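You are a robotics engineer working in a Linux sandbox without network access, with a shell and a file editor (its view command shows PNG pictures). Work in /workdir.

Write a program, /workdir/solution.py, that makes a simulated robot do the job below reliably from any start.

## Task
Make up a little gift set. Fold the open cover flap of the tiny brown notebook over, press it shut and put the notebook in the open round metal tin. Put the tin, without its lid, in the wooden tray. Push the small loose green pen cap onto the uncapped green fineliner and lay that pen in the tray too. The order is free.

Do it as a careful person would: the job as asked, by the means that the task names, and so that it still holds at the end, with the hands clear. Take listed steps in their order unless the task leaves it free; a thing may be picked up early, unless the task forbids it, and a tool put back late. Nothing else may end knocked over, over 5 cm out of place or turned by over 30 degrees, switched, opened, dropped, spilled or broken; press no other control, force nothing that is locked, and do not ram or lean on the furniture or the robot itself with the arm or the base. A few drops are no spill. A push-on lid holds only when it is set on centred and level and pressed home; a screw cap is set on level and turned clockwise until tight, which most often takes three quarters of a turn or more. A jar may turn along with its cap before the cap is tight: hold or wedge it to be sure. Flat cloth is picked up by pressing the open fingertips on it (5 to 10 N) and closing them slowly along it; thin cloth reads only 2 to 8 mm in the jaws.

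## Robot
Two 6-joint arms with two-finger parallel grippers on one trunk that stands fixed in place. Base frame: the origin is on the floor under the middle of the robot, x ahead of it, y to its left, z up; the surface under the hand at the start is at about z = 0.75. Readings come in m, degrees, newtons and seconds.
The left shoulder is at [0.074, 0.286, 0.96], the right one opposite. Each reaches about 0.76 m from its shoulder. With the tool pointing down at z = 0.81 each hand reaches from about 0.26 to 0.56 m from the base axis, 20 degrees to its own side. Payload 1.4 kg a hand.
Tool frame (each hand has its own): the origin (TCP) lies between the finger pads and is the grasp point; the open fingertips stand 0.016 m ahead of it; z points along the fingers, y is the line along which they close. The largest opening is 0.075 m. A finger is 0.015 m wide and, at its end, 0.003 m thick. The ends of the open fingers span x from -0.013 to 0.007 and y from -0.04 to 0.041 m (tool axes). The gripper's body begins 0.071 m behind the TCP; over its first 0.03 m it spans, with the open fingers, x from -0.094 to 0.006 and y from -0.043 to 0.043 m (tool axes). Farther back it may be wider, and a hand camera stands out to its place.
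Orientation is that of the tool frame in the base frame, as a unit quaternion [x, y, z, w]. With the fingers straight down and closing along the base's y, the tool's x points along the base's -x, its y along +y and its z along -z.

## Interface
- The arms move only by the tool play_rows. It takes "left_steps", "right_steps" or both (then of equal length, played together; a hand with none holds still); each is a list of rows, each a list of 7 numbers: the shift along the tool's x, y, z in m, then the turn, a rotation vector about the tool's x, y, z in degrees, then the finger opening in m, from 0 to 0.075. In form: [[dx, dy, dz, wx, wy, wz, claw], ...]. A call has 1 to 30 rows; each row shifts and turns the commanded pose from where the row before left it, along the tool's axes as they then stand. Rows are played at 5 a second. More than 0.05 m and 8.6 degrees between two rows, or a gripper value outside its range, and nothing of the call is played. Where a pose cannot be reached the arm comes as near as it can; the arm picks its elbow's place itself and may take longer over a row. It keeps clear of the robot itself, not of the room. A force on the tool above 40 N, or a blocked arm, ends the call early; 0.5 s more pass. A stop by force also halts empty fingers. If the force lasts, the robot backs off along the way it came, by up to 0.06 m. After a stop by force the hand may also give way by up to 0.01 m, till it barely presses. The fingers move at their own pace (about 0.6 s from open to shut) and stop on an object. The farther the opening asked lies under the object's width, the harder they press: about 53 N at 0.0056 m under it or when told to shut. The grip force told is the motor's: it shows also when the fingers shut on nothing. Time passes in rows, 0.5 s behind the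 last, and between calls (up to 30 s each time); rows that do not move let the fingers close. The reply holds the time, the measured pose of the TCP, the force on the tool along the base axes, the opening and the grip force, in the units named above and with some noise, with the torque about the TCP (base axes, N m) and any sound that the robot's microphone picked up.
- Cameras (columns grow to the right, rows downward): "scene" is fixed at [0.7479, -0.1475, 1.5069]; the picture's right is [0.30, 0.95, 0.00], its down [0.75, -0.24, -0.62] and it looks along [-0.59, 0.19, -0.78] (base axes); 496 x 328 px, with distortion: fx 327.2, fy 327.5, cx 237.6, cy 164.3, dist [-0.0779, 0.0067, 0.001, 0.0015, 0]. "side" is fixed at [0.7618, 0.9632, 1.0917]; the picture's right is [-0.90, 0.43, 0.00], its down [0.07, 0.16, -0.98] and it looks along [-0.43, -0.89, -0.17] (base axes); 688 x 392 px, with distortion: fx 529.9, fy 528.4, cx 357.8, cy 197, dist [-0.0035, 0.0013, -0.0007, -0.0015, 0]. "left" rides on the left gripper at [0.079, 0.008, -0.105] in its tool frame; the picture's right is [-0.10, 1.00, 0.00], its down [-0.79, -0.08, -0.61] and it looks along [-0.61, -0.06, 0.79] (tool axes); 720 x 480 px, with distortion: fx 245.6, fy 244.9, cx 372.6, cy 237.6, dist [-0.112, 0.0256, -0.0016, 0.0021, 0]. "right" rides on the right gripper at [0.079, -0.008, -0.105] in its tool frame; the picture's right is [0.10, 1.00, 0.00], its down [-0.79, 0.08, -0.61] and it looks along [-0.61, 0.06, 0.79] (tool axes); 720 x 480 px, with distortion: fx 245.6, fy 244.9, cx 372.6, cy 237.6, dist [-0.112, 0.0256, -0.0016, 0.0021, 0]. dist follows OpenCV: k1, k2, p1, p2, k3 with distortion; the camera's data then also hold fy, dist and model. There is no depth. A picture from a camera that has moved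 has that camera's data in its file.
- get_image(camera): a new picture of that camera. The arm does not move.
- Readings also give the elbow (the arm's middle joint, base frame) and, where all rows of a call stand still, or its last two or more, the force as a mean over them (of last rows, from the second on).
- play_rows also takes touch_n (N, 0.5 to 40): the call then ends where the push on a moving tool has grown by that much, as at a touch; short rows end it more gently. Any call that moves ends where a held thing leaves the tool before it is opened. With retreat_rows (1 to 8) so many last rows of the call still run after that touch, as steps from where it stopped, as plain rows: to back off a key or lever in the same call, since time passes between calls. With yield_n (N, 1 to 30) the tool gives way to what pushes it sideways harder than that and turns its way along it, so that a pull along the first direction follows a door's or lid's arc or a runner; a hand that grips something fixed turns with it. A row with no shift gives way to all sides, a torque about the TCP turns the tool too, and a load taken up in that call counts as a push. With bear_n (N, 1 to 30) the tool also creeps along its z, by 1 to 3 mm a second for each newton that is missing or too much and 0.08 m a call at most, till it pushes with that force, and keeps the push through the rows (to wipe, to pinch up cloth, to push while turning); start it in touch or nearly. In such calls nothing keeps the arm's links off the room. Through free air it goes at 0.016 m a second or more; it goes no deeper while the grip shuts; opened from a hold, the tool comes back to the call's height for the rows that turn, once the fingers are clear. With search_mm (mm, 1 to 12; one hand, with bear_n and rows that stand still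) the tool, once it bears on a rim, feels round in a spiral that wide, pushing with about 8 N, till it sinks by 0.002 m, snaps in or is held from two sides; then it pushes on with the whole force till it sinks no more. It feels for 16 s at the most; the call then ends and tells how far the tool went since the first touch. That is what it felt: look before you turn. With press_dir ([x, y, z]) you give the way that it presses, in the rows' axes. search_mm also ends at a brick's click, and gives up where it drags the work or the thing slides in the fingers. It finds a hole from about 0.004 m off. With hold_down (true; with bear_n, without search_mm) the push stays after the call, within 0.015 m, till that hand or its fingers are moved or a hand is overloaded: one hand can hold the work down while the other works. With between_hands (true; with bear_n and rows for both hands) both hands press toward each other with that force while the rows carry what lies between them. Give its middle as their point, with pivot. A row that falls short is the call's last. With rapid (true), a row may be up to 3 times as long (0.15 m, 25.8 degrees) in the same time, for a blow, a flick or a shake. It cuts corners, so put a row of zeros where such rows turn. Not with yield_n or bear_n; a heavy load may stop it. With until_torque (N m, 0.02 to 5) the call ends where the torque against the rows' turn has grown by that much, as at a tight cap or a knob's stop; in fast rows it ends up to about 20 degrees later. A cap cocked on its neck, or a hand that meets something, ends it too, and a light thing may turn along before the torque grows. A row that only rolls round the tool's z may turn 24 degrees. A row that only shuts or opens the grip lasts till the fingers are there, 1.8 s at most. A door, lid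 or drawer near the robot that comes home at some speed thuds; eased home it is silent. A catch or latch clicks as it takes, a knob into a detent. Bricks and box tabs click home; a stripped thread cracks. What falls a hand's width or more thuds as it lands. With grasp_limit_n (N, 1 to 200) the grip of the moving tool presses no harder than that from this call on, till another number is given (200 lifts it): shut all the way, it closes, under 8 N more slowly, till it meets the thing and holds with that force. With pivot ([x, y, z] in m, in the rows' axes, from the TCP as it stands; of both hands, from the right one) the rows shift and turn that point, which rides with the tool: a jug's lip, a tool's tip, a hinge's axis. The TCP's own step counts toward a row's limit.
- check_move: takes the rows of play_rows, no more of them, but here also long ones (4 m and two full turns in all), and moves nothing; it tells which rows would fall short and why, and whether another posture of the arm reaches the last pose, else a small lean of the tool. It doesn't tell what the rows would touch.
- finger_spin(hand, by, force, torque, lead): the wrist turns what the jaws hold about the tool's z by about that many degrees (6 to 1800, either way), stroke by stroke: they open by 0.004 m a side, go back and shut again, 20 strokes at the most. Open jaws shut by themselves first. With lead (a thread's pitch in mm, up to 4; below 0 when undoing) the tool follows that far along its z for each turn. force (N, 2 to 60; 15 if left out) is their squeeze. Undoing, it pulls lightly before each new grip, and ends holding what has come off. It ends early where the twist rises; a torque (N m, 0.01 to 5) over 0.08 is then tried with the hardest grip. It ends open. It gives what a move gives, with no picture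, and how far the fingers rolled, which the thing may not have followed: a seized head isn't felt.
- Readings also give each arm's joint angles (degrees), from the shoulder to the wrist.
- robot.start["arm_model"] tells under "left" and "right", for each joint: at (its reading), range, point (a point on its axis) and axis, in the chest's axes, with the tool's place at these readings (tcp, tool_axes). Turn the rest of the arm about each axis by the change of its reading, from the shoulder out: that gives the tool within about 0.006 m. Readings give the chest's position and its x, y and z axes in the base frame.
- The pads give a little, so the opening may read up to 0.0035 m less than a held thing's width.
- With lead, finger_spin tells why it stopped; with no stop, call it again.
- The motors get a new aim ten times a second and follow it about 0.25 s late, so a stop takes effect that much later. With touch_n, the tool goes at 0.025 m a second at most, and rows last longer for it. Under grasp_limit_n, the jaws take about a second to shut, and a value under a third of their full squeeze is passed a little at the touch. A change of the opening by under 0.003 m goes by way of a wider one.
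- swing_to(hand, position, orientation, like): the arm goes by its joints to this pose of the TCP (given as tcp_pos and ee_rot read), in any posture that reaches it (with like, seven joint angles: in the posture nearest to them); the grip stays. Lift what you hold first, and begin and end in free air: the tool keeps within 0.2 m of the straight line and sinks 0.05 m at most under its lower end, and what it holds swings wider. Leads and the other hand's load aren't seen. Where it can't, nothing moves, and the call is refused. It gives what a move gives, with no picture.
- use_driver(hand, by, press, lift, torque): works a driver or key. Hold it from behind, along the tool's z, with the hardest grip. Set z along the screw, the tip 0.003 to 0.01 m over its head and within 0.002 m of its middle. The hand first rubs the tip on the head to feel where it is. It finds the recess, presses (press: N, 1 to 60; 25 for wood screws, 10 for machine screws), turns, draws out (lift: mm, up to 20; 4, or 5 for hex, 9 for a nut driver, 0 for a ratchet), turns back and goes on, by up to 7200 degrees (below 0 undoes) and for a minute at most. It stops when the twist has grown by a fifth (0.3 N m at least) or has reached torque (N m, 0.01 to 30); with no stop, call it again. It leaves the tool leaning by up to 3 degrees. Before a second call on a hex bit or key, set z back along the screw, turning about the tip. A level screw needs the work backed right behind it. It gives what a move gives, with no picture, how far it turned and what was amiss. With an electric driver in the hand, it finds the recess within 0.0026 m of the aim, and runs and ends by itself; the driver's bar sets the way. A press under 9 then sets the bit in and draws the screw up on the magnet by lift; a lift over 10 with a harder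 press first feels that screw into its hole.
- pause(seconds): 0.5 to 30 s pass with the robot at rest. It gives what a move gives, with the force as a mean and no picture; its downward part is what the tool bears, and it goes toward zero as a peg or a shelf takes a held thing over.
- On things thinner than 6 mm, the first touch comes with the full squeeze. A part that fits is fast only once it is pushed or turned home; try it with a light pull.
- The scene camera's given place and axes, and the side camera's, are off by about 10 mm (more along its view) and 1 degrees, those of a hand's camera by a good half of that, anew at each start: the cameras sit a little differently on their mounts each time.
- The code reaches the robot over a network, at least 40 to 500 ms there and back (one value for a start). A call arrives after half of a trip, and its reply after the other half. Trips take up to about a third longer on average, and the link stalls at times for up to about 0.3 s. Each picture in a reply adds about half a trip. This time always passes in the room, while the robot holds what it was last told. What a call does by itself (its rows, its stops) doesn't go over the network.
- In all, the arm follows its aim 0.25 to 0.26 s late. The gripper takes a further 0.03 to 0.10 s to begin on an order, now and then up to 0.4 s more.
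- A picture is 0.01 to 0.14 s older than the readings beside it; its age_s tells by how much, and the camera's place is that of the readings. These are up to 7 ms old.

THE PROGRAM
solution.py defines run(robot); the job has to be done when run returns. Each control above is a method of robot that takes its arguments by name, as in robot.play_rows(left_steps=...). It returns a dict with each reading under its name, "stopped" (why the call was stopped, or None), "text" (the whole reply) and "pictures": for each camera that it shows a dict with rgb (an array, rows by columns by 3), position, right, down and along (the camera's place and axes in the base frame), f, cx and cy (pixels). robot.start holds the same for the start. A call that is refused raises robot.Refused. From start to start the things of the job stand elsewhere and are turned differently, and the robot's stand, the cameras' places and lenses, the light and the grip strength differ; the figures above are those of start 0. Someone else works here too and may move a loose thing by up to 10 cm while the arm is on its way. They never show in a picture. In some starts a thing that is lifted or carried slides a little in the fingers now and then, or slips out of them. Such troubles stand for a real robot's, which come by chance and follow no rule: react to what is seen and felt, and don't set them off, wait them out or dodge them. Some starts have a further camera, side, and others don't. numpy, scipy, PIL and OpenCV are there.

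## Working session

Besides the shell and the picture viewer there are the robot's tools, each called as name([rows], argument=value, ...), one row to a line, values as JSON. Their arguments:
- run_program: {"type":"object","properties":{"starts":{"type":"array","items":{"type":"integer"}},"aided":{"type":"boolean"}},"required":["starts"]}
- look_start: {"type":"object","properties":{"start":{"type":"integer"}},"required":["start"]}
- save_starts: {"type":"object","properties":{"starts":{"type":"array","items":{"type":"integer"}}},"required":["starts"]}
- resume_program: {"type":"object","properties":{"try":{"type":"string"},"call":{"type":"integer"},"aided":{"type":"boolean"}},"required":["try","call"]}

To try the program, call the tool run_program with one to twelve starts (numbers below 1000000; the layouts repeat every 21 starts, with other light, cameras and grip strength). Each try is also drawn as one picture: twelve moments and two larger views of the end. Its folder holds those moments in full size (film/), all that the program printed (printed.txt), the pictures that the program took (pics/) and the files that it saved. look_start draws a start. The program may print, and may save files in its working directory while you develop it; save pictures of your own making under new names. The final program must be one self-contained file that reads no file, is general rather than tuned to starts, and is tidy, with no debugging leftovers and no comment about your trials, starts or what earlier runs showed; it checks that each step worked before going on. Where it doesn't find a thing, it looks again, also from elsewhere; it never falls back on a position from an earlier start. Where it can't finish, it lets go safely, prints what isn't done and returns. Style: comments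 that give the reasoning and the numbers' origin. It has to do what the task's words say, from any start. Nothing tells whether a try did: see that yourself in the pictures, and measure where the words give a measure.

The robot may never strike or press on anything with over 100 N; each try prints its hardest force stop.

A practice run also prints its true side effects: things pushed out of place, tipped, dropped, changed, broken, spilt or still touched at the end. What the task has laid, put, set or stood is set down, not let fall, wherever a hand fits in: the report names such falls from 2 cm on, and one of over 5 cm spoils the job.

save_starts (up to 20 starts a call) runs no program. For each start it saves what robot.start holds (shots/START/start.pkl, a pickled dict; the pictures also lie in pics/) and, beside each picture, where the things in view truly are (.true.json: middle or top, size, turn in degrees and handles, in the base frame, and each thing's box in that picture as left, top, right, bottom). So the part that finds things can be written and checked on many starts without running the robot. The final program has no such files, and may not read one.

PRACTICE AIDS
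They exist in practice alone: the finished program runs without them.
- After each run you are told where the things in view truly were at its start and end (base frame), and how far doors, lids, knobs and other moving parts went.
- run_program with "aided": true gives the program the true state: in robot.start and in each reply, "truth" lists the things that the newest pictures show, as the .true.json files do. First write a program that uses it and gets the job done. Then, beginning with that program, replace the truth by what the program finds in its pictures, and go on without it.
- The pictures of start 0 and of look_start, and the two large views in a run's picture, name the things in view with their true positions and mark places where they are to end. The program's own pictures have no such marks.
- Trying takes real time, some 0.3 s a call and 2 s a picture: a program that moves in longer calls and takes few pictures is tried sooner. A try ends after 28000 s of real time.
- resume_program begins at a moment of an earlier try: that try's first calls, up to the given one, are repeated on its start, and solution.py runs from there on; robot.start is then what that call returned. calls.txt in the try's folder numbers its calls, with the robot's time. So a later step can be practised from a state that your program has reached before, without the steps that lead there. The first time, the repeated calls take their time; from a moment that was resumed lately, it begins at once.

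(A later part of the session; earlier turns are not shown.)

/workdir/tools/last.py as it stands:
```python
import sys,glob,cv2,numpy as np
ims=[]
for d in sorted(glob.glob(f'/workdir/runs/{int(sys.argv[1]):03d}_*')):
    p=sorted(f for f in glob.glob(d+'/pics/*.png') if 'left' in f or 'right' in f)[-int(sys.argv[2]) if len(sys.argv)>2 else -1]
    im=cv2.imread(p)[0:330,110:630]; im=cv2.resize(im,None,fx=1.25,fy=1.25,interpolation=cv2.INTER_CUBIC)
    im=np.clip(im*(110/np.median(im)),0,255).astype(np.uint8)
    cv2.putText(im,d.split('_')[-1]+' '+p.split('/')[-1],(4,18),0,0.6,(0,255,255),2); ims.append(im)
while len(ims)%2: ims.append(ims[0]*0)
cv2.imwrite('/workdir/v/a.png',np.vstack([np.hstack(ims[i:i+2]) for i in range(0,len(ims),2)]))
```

View /workdir/v/a.png

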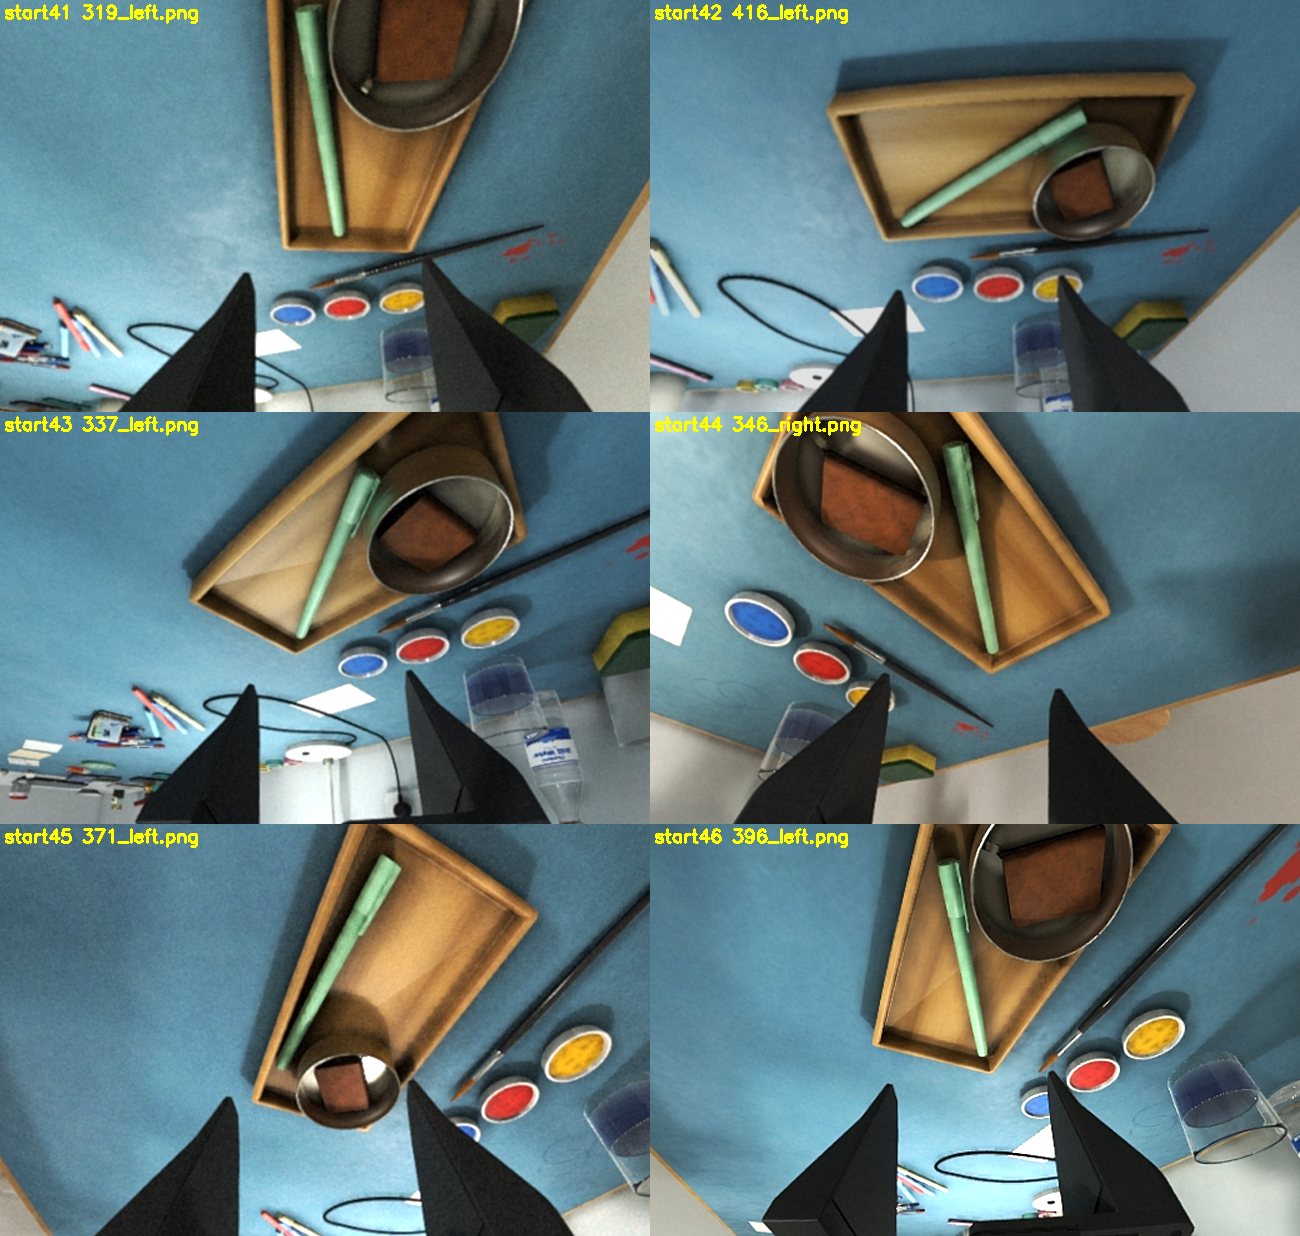

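run_program(starts=[47,48,49,50,51,52])

```text
start 47: the program ran to its end; ended at 426 s after 275 calls; force stops 0; side effects: none; picture: runs/036_start47/film.png
truly, at the start (base frame, m): tiny notebook cover middle [0.42, -0.163, 0.764], turned to 131.4 degrees (shut 0.0, open 180.0); tiny notebook middle [0.42, -0.134, 0.753], turned -90.0 degrees; round tin middle [0.387, -0.011, 0.764], turned -135.0 degrees; wooden display tray middle [0.559, -0.02, 0.759], turned 80.0 degrees; fineliner pen middle [0.319, 0.08, 0.755], turned -90.0 degrees; pen cap middle [0.391, 0.141, 0.756], turned -45.0 degrees; eighth tiny notebook leaf middle [0.42, -0.134, 0.756], turned to 0.0 degrees (shut 0.0, open 180.0); tiny notebook charm middle [0.451, -0.156, 0.755], turned to 0.0 degrees (shut -70.0, open 70.0); pen cap middle [0.625, -0.256, 0.756], turned -123.0 degrees; pen cap middle [0.628, -0.275, 0.756], turned -134.0 degrees; fineliner pen middle [0.634, -0.297, 0.755], turned 45.0 degrees; pen cap middle [0.633, -0.316, 0.756], turned -150.0 degrees; art brush middle [0.68, 0.15, 0.755], turned -90.0 degrees; twelfth tiny sketchbook leaf middle [0.605, -0.387, 0.759], turned to 6.8 degrees (shut 0.0, open 180.0); tiny sketchbook middle [0.605, -0.386, 0.753], turned -89.0 degrees; thirteenth tiny sketchbook leaf middle [0.605, -0.41, 0.769], turned to 111.0 degrees (shut 0.0, open 180.0)
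truly, at the end (base frame, m): tiny notebook cover middle [0.561, -0.073, 0.768], turned to -0.0 degrees (shut 0.0, open 180.0); tiny notebook middle [0.56, -0.073, 0.764], turned -176.0 degrees; round tin middle [0.559, -0.078, 0.768], turned 135.0 degrees; wooden display tray middle [0.56, -0.021, 0.759], turned 80.0 degrees; fineliner pen middle [0.566, 0.003, 0.76], turned -42.0 degrees; thirteenth tiny sketchbook leaf middle [0.605, -0.41, 0.769], turned to 111.0 degrees (shut 0.0, open 180.0); fourteenth tiny sketchbook leaf middle [0.605, -0.412, 0.768], turned to 114.0 degrees (shut 0.0, open 180.0); tiny sketchbook cover middle [0.605, -0.415, 0.766], turned to 126.2 degrees (shut 0.0, open 180.0); twelfth tiny sketchbook leaf middle [0.605, -0.387, 0.759], turned to 6.8 degrees (shut 0.0, open 180.0); tiny sketchbook middle [0.605, -0.386, 0.753], turned -89.0 degrees; cobalt pen button middle [0.596, -0.518, 0.755], slid to -0.0 (shut 0.0, open 0.006); coral pen button middle [0.587, -0.547, 0.755], slid to -0.0 (shut 0.0, open 0.006); cobalt gel pen middle [0.629, -0.457, 0.757], turned 151.0 degrees; pen cap middle [0.633, -0.316, 0.756], turned -150.0 degrees; fineliner pen middle [0.634, -0.297, 0.755], turned 45.0 degrees; pen cap middle [0.628, -0.275, 0.756], turned -134.0 degrees
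truly, parts that move: tiny notebook cover turns from 0 (shut) to 180 (open) degrees: 131.4 at the start, -0 to 131.4 on the way, -0 at the end; eighth tiny notebook leaf turns from 0 (shut) to 180 (open) degrees: 0 at the start, 0 to 0 on the way, -0 at the end; tiny notebook charm turns from -70 (shut) to 70 (open) degrees: 0 at the start, -70 to 1 on the way, -55.6 at the end; twelfth tiny sketchbook leaf turns from 0 (shut) to 180 (open) degrees: 6.8 at the start, 6.8 to 6.8 on the way, 6.8 at the end; thirteenth tiny sketchbook leaf turns from 0 (shut) to 180 (open) degrees: 111 at the start, 111 to 111 on the way, 111 at the end; tiny sketchbook cover turns from 0 (shut) to 180 (open) degrees: 126.2 at the start, 126.2 to 126.2 on the way, 126.2 at the end; eleventh tiny sketchbook leaf turns from 0 (shut) to 180 (open) degrees: 4.7 at the start, 4.7 to 4.7 on the way, 4.7 at the end; tenth tiny sketchbook leaf turns from 0 (shut) to 180 (open) degrees: 3.2 at the start, 3.2 to 3.2 on the way, 3.2 at the end
Done: the shut notebook in the tin, in the tray.
Done: the capped pen in the tray.

start 48: the program ran to its end; ended at 507 s after 285 calls; force stops 0; side effects: none; picture: runs/036_start48/film.png
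truly, at the start (base frame, m): tiny notebook cover middle [0.47, -0.213, 0.764], turned to 131.4 degrees (shut 0.0, open 180.0); tiny notebook middle [0.47, -0.184, 0.753], turned -90.0 degrees; round tin middle [0.357, -0.063, 0.764], turned 80.0 degrees; wooden display tray middle [0.517, -0.023, 0.759], turned -90.0 degrees; fineliner pen middle [0.369, 0.03, 0.755], turned -90.0 degrees; eighth tiny notebook leaf middle [0.47, -0.184, 0.756], turned to 0.0 degrees (shut 0.0, open 180.0); pen cap middle [0.441, 0.091, 0.756], turned -45.0 degrees; pen cap middle [0.675, -0.306, 0.756], turned -123.0 degrees; pen cap middle [0.678, -0.325, 0.756], turned -134.0 degrees; fineliner pen middle [0.684, -0.347, 0.755], turned 45.0 degrees; pen cap middle [0.683, -0.366, 0.756], turned -150.0 degrees; twelfth tiny sketchbook leaf middle [0.655, -0.437, 0.759], turned to 6.8 degrees (shut 0.0, open 180.0); tiny sketchbook middle [0.655, -0.436, 0.753], turned -89.0 degrees; thirteenth tiny sketchbook leaf middle [0.655, -0.46, 0.769], turned to 111.0 degrees (shut 0.0, open 180.0); tiny sketchbook cover middle [0.655, -0.465, 0.766], turned to 126.2 degrees (shut 0.0, open 180.0); fineliner pen middle [0.722, -0.337, 0.755], turned -123.0 degrees
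truly, at the end (base frame, m): tiny notebook cover middle [0.529, -0.074, 0.768], turned to -0.0 degrees (shut 0.0, open 180.0); tiny notebook middle [0.528, -0.075, 0.764], turned -144.0 degrees; round tin middle [0.528, -0.08, 0.768], turned 21.0 degrees; wooden display tray middle [0.518, -0.025, 0.759], turned -90.0 degrees; fineliner pen middle [0.52, -0.001, 0.76], turned -32.0 degrees; thirteenth tiny sketchbook leaf middle [0.655, -0.46, 0.769], turned to 111.0 degrees (shut 0.0, open 180.0); twelfth tiny sketchbook leaf middle [0.655, -0.437, 0.759], turned to 6.8 degrees (shut 0.0, open 180.0); tiny sketchbook cover middle [0.655, -0.465, 0.766], turned to 126.2 degrees (shut 0.0, open 180.0); tiny sketchbook middle [0.655, -0.436, 0.753], turned -89.0 degrees; pen cap middle [0.678, -0.325, 0.756], turned -134.0 degrees; pen cap middle [0.675, -0.306, 0.756], turned -123.0 degrees; pen cap middle [0.683, -0.366, 0.756], turned -150.0 degrees; fineliner pen middle [0.684, -0.347, 0.755], turned 45.0 degrees; cobalt pen button middle [0.646, -0.568, 0.755], slid to -0.0 (shut 0.0, open 0.006); eighth tiny notebook leaf middle [0.528, -0.075, 0.766], turned to -0.0 degrees (shut 0.0, open 180.0); pen cap middle [0.49, -0.048, 0.76], turned -32.0 degrees
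truly, parts that move: tiny notebook cover turns from 0 (shut) to 180 (open) degrees: 131.4 at the start, -0 to 131.4 on the way, -0 at the end; eighth tiny notebook leaf turns from 0 (shut) to 180 (open) degrees: 0 at the start, 0 to 0 on the way, -0 at the end; twelfth tiny sketchbook leaf turns from 0 (shut) to 180 (open) degrees: 6.8 at the start, 6.8 to 6.8 on the way, 6.8 at the end; thirteenth tiny sketchbook leaf turns from 0 (shut) to 180 (open) degrees: 111 at the start, 111 to 111 on the way, 111 at the end; tiny sketchbook cover turns from 0 (shut) to 180 (open) degrees: 126.2 at the start, 126.2 to 126.2 on the way, 126.2 at the end; third tiny notebook leaf turns from 0 (shut) to 180 (open) degrees: 0 at the start, 0 to 0 on the way, 0 at the end; tiny notebook charm turns from -70 (shut) to 70 (open) degrees: 0 at the start, -70 to 1.2 on the way, -43.1 at the end; eleventh tiny sketchbook leaf turns from 0 (shut) to 180 (open) degrees: 4.7 at the start, 4.7 to 4.7 on the way, 4.7 at the end
Done: the shut notebook in the tin, in the tray.
Done: the capped pen in the tray.

start 49: the program ran to its end; ended at 662 s after 407 calls; force stops 0; side effects: none; picture: runs/036_start49/film.png
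truly, at the start (base frame, m): tiny notebook cover middle [0.42, -0.113, 0.764], turned to 131.4 degrees (shut 0.0, open 180.0); tiny notebook middle [0.42, -0.084, 0.753], turned -90.0 degrees; round tin middle [0.549, -0.014, 0.764], turned -150.0 degrees; wooden display tray middle [0.561, 0.164, 0.759], turned -85.0 degrees; fineliner pen middle [0.319, 0.13, 0.755], turned -90.0 degrees; pen cap middle [0.391, 0.191, 0.756], turned -45.0 degrees; eighth tiny notebook leaf middle [0.42, -0.084, 0.756], turned to 0.0 degrees (shut 0.0, open 180.0); tiny notebook charm middle [0.451, -0.106, 0.755], turned to 0.0 degrees (shut -70.0, open 70.0); pen cap middle [0.625, -0.206, 0.756], turned -123.0 degrees; pen cap middle [0.628, -0.225, 0.756], turned -134.0 degrees; fineliner pen middle [0.634, -0.247, 0.755], turned 45.0 degrees; pen cap middle [0.633, -0.266, 0.756], turned -150.0 degrees; twelfth tiny sketchbook leaf middle [0.605, -0.337, 0.759], turned to 6.8 degrees (shut 0.0, open 180.0); tiny sketchbook middle [0.605, -0.336, 0.753], turned -89.0 degrees; thirteenth tiny sketchbook leaf middle [0.605, -0.36, 0.769], turned to 111.0 degrees (shut 0.0, open 180.0); tiny sketchbook cover middle [0.605, -0.365, 0.766], turned to 126.2 degrees (shut 0.0, open 180.0)
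truly, at the end (base frame, m): tiny notebook cover middle [0.572, 0.106, 0.768], turned to -0.0 degrees (shut 0.0, open 180.0); tiny notebook middle [0.572, 0.107, 0.764], turned 17.0 degrees; round tin middle [0.577, 0.111, 0.768], turned -170.0 degrees; wooden display tray middle [0.561, 0.164, 0.759], turned -84.0 degrees; fineliner pen middle [0.565, 0.185, 0.76], turned -27.0 degrees; thirteenth tiny sketchbook leaf middle [0.605, -0.36, 0.769], turned to 111.0 degrees (shut 0.0, open 180.0); tiny sketchbook cover middle [0.605, -0.365, 0.766], turned to 126.2 degrees (shut 0.0, open 180.0); twelfth tiny sketchbook leaf middle [0.605, -0.337, 0.759], turned to 6.8 degrees (shut 0.0, open 180.0); tiny sketchbook middle [0.605, -0.336, 0.753], turned -89.0 degrees; cobalt gel pen middle [0.629, -0.407, 0.757], turned 151.0 degrees; gel pen middle [0.632, -0.445, 0.757], turned 138.0 degrees; pen cap middle [0.633, -0.266, 0.756], turned -150.0 degrees; fineliner pen middle [0.634, -0.247, 0.755], turned 45.0 degrees; pen cap middle [0.628, -0.225, 0.756], turned -134.0 degrees; navy gel pen middle [0.661, -0.444, 0.756], turned -44.0 degrees; light gel pen middle [0.657, -0.47, 0.756], turned -47.0 degrees
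truly, parts that move: tiny notebook cover turns from 0 (shut) to 180 (open) degrees: 131.4 at the start, -0 to 131.4 on the way, -0 at the end; eighth tiny notebook leaf turns from 0 (shut) to 180 (open) degrees: 0 at the start, 0 to 0 on the way, -0 at the end; tiny notebook charm turns from -70 (shut) to 70 (open) degrees: 0 at the start, -70 to 0.5 on the way, -53.8 at the end; twelfth tiny sketchbook leaf turns from 0 (shut) to 180 (open) degrees: 6.8 at the start, 6.8 to 6.8 on the way, 6.8 at the end; thirteenth tiny sketchbook leaf turns from 0 (shut) to 180 (open) degrees: 111 at the start, 111 to 111 on the way, 111 at the end; tiny sketchbook cover turns from 0 (shut) to 180 (open) degrees: 126.2 at the start, 126.2 to 126.2 on the way, 126.2 at the end; eleventh tiny sketchbook leaf turns from 0 (shut) to 180 (open) degrees: 4.7 at the start, 4.7 to 4.7 on the way, 4.7 at the end; tenth tiny sketchbook leaf turns from 0 (shut) to 180 (open) degrees: 3.2 at the start, 3.2 to 3.2 on the way, 3.2 at the end
Setback: the shut notebook met something 22 mm over its place.
Done: the shut notebook in the tin, in the tray.
Done: the capped pen in the tray.

start 50: the program ran to its end; ended at 486 s after 320 calls; force stops 0; side effects: none; picture: runs/036_start50/film.png
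truly, at the start (base frame, m): tiny notebook cover middle [0.37, -0.063, 0.764], turned to 131.4 degrees (shut 0.0, open 180.0); tiny notebook middle [0.37, -0.034, 0.753], turned -90.0 degrees; round tin middle [0.464, -0.005, 0.764], turned 114.0 degrees; wooden display tray middle [0.522, 0.211, 0.759], turned 81.0 degrees; fineliner pen middle [0.269, 0.18, 0.755], turned -90.0 degrees; pen cap middle [0.341, 0.241, 0.756], turned -45.0 degrees; eighth tiny notebook leaf middle [0.37, -0.034, 0.756], turned to 0.0 degrees (shut 0.0, open 180.0); tiny notebook charm middle [0.401, -0.056, 0.755], turned to 0.0 degrees (shut -70.0, open 70.0); pen cap middle [0.575, -0.156, 0.756], turned -123.0 degrees; art brush middle [0.63, 0.25, 0.755], turned -90.0 degrees; pen cap middle [0.578, -0.175, 0.756], turned -134.0 degrees; fineliner pen middle [0.584, -0.197, 0.755], turned 45.0 degrees; pen cap middle [0.583, -0.216, 0.756], turned -150.0 degrees; twelfth tiny sketchbook leaf middle [0.555, -0.287, 0.759], turned to 6.8 degrees (shut 0.0, open 180.0); eleventh tiny sketchbook leaf middle [0.554, -0.287, 0.758], turned to 4.7 degrees (shut 0.0, open 180.0); tiny sketchbook middle [0.555, -0.286, 0.753], turned -89.0 degrees
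truly, at the end (base frame, m): tiny notebook cover middle [0.525, 0.148, 0.768], turned to -0.0 degrees (shut 0.0, open 180.0); tiny notebook middle [0.524, 0.149, 0.764], turned 55.0 degrees; round tin middle [0.524, 0.154, 0.768], turned 138.0 degrees; wooden display tray middle [0.523, 0.21, 0.759], turned 81.0 degrees; fineliner pen middle [0.528, 0.233, 0.76], turned -40.0 degrees; thirteenth tiny sketchbook leaf middle [0.555, -0.31, 0.769], turned to 111.0 degrees (shut 0.0, open 180.0); fourteenth tiny sketchbook leaf middle [0.555, -0.312, 0.768], turned to 114.0 degrees (shut 0.0, open 180.0); tiny sketchbook cover middle [0.555, -0.315, 0.766], turned to 126.2 degrees (shut 0.0, open 180.0); twelfth tiny sketchbook leaf middle [0.555, -0.287, 0.759], turned to 6.8 degrees (shut 0.0, open 180.0); gel pen middle [0.582, -0.395, 0.757], turned 138.0 degrees; cobalt gel pen middle [0.579, -0.357, 0.757], turned 151.0 degrees; tiny sketchbook middle [0.555, -0.286, 0.753], turned -89.0 degrees; pen cap middle [0.491, 0.191, 0.76], turned -40.0 degrees; drawing card middle [0.515, -0.6, 0.75], turned -86.0 degrees; light gel pen middle [0.607, -0.42, 0.756], turned -47.0 degrees; tiny notebook charm middle [0.513, 0.182, 0.764], turned to -52.7 degrees (shut -70.0, open 70.0)
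truly, parts that move: tiny notebook cover turns from 0 (shut) to 180 (open) degrees: 131.4 at the start, -0 to 131.4 on the way, -0 at the end; eighth tiny notebook leaf turns from 0 (shut) to 180 (open) degrees: 0 at the start, 0 to 0 on the way, -0 at the end; tiny notebook charm turns from -70 (shut) to 70 (open) degrees: 0 at the start, -70 to 1.3 on the way, -52.7 at the end; twelfth tiny sketchbook leaf turns from 0 (shut) to 180 (open) degrees: 6.8 at the start, 6.8 to 6.8 on the way, 6.8 at the end; eleventh tiny sketchbook leaf turns from 0 (shut) to 180 (open) degrees: 4.7 at the start, 4.7 to 4.7 on the way, 4.7 at the end; thirteenth tiny sketchbook leaf turns from 0 (shut) to 180 (open) degrees: 111 at the start, 111 to 111 on the way, 111 at the end; tiny sketchbook cover turns from 0 (shut) to 180 (open) degrees: 126.2 at the start, 126.2 to 126.2 on the way, 126.2 at the end; tenth tiny sketchbook leaf turns from 0 (shut) to 180 (open) degrees: 3.2 at the start, 3.2 to 3.2 on the way, 3.2 at the end
Done: the shut notebook in the tin, in the tray.
Done: the capped pen in the tray.

start 51: the program ran to its end; ended at 460 s after 286 calls; force stops 0; side effects: none; picture: runs/036_start51/film.png
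truly, at the start (base frame, m): tiny notebook cover middle [0.42, -0.213, 0.764], turned to 131.4 degrees (shut 0.0, open 180.0); tiny notebook middle [0.42, -0.184, 0.753], turned -90.0 degrees; round tin middle [0.323, -0.122, 0.764], turned -133.0 degrees; wooden display tray middle [0.511, 0.078, 0.759], turned 90.0 degrees; fineliner pen middle [0.319, 0.03, 0.755], turned -90.0 degrees; eighth tiny notebook leaf middle [0.42, -0.184, 0.756], turned to 0.0 degrees (shut 0.0, open 180.0); tiny notebook charm middle [0.451, -0.206, 0.755], turned to 0.0 degrees (shut -70.0, open 70.0); pen cap middle [0.391, 0.091, 0.756], turned -45.0 degrees; pen cap middle [0.625, -0.306, 0.756], turned -123.0 degrees; pen cap middle [0.628, -0.325, 0.756], turned -134.0 degrees; fineliner pen middle [0.634, -0.347, 0.755], turned 45.0 degrees; pen cap middle [0.633, -0.366, 0.756], turned -150.0 degrees; twelfth tiny sketchbook leaf middle [0.605, -0.437, 0.759], turned to 6.8 degrees (shut 0.0, open 180.0); eleventh tiny sketchbook leaf middle [0.604, -0.437, 0.758], turned to 4.7 degrees (shut 0.0, open 180.0); tiny sketchbook middle [0.605, -0.436, 0.753], turned -89.0 degrees; thirteenth tiny sketchbook leaf middle [0.605, -0.46, 0.769], turned to 111.0 degrees (shut 0.0, open 180.0)
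truly, at the end (base frame, m): tiny notebook cover middle [0.519, 0.015, 0.768], turned to -0.0 degrees (shut 0.0, open 180.0); tiny notebook middle [0.52, 0.015, 0.764], turned -9.0 degrees; round tin middle [0.521, 0.02, 0.768], turned -46.0 degrees; wooden display tray middle [0.511, 0.075, 0.759], turned 90.0 degrees; fineliner pen middle [0.51, 0.091, 0.76], turned 151.0 degrees; thirteenth tiny sketchbook leaf middle [0.605, -0.46, 0.769], turned to 111.0 degrees (shut 0.0, open 180.0); twelfth tiny sketchbook leaf middle [0.605, -0.437, 0.759], turned to 6.8 degrees (shut 0.0, open 180.0); eleventh tiny sketchbook leaf middle [0.604, -0.437, 0.758], turned to 4.7 degrees (shut 0.0, open 180.0); tiny sketchbook cover middle [0.605, -0.465, 0.766], turned to 126.2 degrees (shut 0.0, open 180.0); tiny sketchbook middle [0.605, -0.436, 0.753], turned -89.0 degrees; pen cap middle [0.633, -0.366, 0.756], turned -150.0 degrees; pen cap middle [0.628, -0.325, 0.756], turned -134.0 degrees; pen cap middle [0.625, -0.306, 0.756], turned -123.0 degrees; fineliner pen middle [0.634, -0.347, 0.755], turned 45.0 degrees; tiny sketchbook charm middle [0.635, -0.458, 0.755], turned to 0.0 degrees (shut -70.0, open 70.0); cobalt gel pen middle [0.629, -0.507, 0.757], turned 151.0 degrees
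truly, parts that move: tiny notebook cover turns from 0 (shut) to 180 (open) degrees: 131.4 at the start, -0 to 131.4 on the way, -0 at the end; eighth tiny notebook leaf turns from 0 (shut) to 180 (open) degrees: 0 at the start, 0 to 0 on the way, -0 at the end; tiny notebook charm turns from -70 (shut) to 70 (open) degrees: 0 at the start, -70 to 1.1 on the way, -58.7 at the end; twelfth tiny sketchbook leaf turns from 0 (shut) to 180 (open) degrees: 6.8 at the start, 6.8 to 6.8 on the way, 6.8 at the end; eleventh tiny sketchbook leaf turns from 0 (shut) to 180 (open) degrees: 4.7 at the start, 4.7 to 4.7 on the way, 4.7 at the end; thirteenth tiny sketchbook leaf turns from 0 (shut) to 180 (open) degrees: 111 at the start, 111 to 111 on the way, 111 at the end; tiny sketchbook cover turns from 0 (shut) to 180 (open) degrees: 126.2 at the start, 126.2 to 126.2 on the way, 126.2 at the end; fifth tiny notebook leaf turns from 0 (shut) to 180 (open) degrees: 0 at the start, 0 to 0 on the way, 0 at the end
Done: the shut notebook in the tin, in the tray.
Done: the capped pen in the tray.

start 52: the program ran to its end; ended at 461 s after 332 calls; force stops 0; side effects: none; picture: runs/036_start52/film.png
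truly, at the start (base frame, m): tiny notebook cover middle [0.32, -0.213, 0.764], turned to 131.4 degrees (shut 0.0, open 180.0); tiny notebook middle [0.32, -0.184, 0.753], turned -90.0 degrees; round tin middle [0.411, -0.172, 0.764], turned -23.0 degrees; wooden display tray middle [0.427, 0.029, 0.759], turned -105.0 degrees; fineliner pen middle [0.219, 0.03, 0.755], turned -90.0 degrees; tiny notebook charm middle [0.351, -0.206, 0.755], turned to 0.0 degrees (shut -70.0, open 70.0); eighth tiny notebook leaf middle [0.32, -0.184, 0.756], turned to 0.0 degrees (shut 0.0, open 180.0); pen cap middle [0.291, 0.091, 0.756], turned -45.0 degrees; pen cap middle [0.525, -0.306, 0.756], turned -123.0 degrees; pen cap middle [0.528, -0.325, 0.756], turned -134.0 degrees; fineliner pen middle [0.534, -0.347, 0.755], turned 45.0 degrees; pen cap middle [0.533, -0.366, 0.756], turned -150.0 degrees; twelfth tiny sketchbook leaf middle [0.505, -0.437, 0.759], turned to 6.8 degrees (shut 0.0, open 180.0); tiny sketchbook middle [0.505, -0.436, 0.753], turned -89.0 degrees; fineliner pen middle [0.572, -0.337, 0.755], turned -123.0 degrees; thirteenth tiny sketchbook leaf middle [0.505, -0.46, 0.769], turned to 111.0 degrees (shut 0.0, open 180.0)
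truly, at the end (base frame, m): tiny notebook cover middle [0.424, -0.022, 0.768], turned to -0.0 degrees (shut 0.0, open 180.0); tiny notebook middle [0.424, -0.022, 0.764], turned -137.0 degrees; round tin middle [0.423, -0.028, 0.768], turned -82.0 degrees; wooden display tray middle [0.428, 0.027, 0.759], turned -105.0 degrees; fineliner pen middle [0.433, 0.05, 0.76], turned -43.0 degrees; thirteenth tiny sketchbook leaf middle [0.505, -0.46, 0.769], turned to 111.0 degrees (shut 0.0, open 180.0); fourteenth tiny sketchbook leaf middle [0.505, -0.462, 0.768], turned to 114.0 degrees (shut 0.0, open 180.0); twelfth tiny sketchbook leaf middle [0.505, -0.437, 0.759], turned to 6.8 degrees (shut 0.0, open 180.0); eleventh tiny sketchbook leaf middle [0.504, -0.437, 0.758], turned to 4.7 degrees (shut 0.0, open 180.0); tiny sketchbook cover middle [0.505, -0.465, 0.766], turned to 126.2 degrees (shut 0.0, open 180.0); tenth tiny sketchbook leaf middle [0.505, -0.437, 0.757], turned to 3.2 degrees (shut 0.0, open 180.0); ninth tiny sketchbook leaf middle [0.505, -0.437, 0.757], turned to 2.2 degrees (shut 0.0, open 180.0); eighth tiny sketchbook leaf middle [0.504, -0.437, 0.756], turned to 1.2 degrees (shut 0.0, open 180.0); seventh tiny sketchbook leaf middle [0.505, -0.437, 0.755], turned to 0.7 degrees (shut 0.0, open 180.0); sixth tiny sketchbook leaf middle [0.504, -0.436, 0.755], turned to 0.2 degrees (shut 0.0, open 180.0); fifth tiny sketchbook leaf middle [0.504, -0.437, 0.754], turned to -0.0 degrees (shut 0.0, open 180.0)
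truly, parts that move: tiny notebook cover turns from 0 (shut) to 180 (open) degrees: 131.4 at the start, -0 to 131.4 on the way, -0 at the end; tiny notebook charm turns from -70 (shut) to 70 (open) degrees: 0 at the start, -70 to 1.4 on the way, -42.1 at the end; eighth tiny notebook leaf turns from 0 (shut) to 180 (open) degrees: 0 at the start, 0 to 0 on the way, -0 at the end; twelfth tiny sketchbook leaf turns from 0 (shut) to 180 (open) degrees: 6.8 at the start, 6.8 to 6.8 on the way, 6.8 at the end; thirteenth tiny sketchbook leaf turns from 0 (shut) to 180 (open) degrees: 111 at the start, 111 to 111 on the way, 111 at the end; tiny sketchbook cover turns from 0 (shut) to 180 (open) degrees: 126.2 at the start, 126.2 to 126.2 on the way, 126.2 at the end; seventh tiny notebook leaf turns from 0 (shut) to 180 (open) degrees: 0 at the start, 0 to 0 on the way, 0 at the end; sixth tiny notebook leaf turns from 0 (shut) to 180 (open) degrees: 0 at the start, 0 to 0 on the way, 0 at the end
Done: the shut notebook in the tin, in the tray.
Done: the capped pen in the tray.
```

```bash
cd /workdir && python tools/last.py 36
```

```text
(no output)
```

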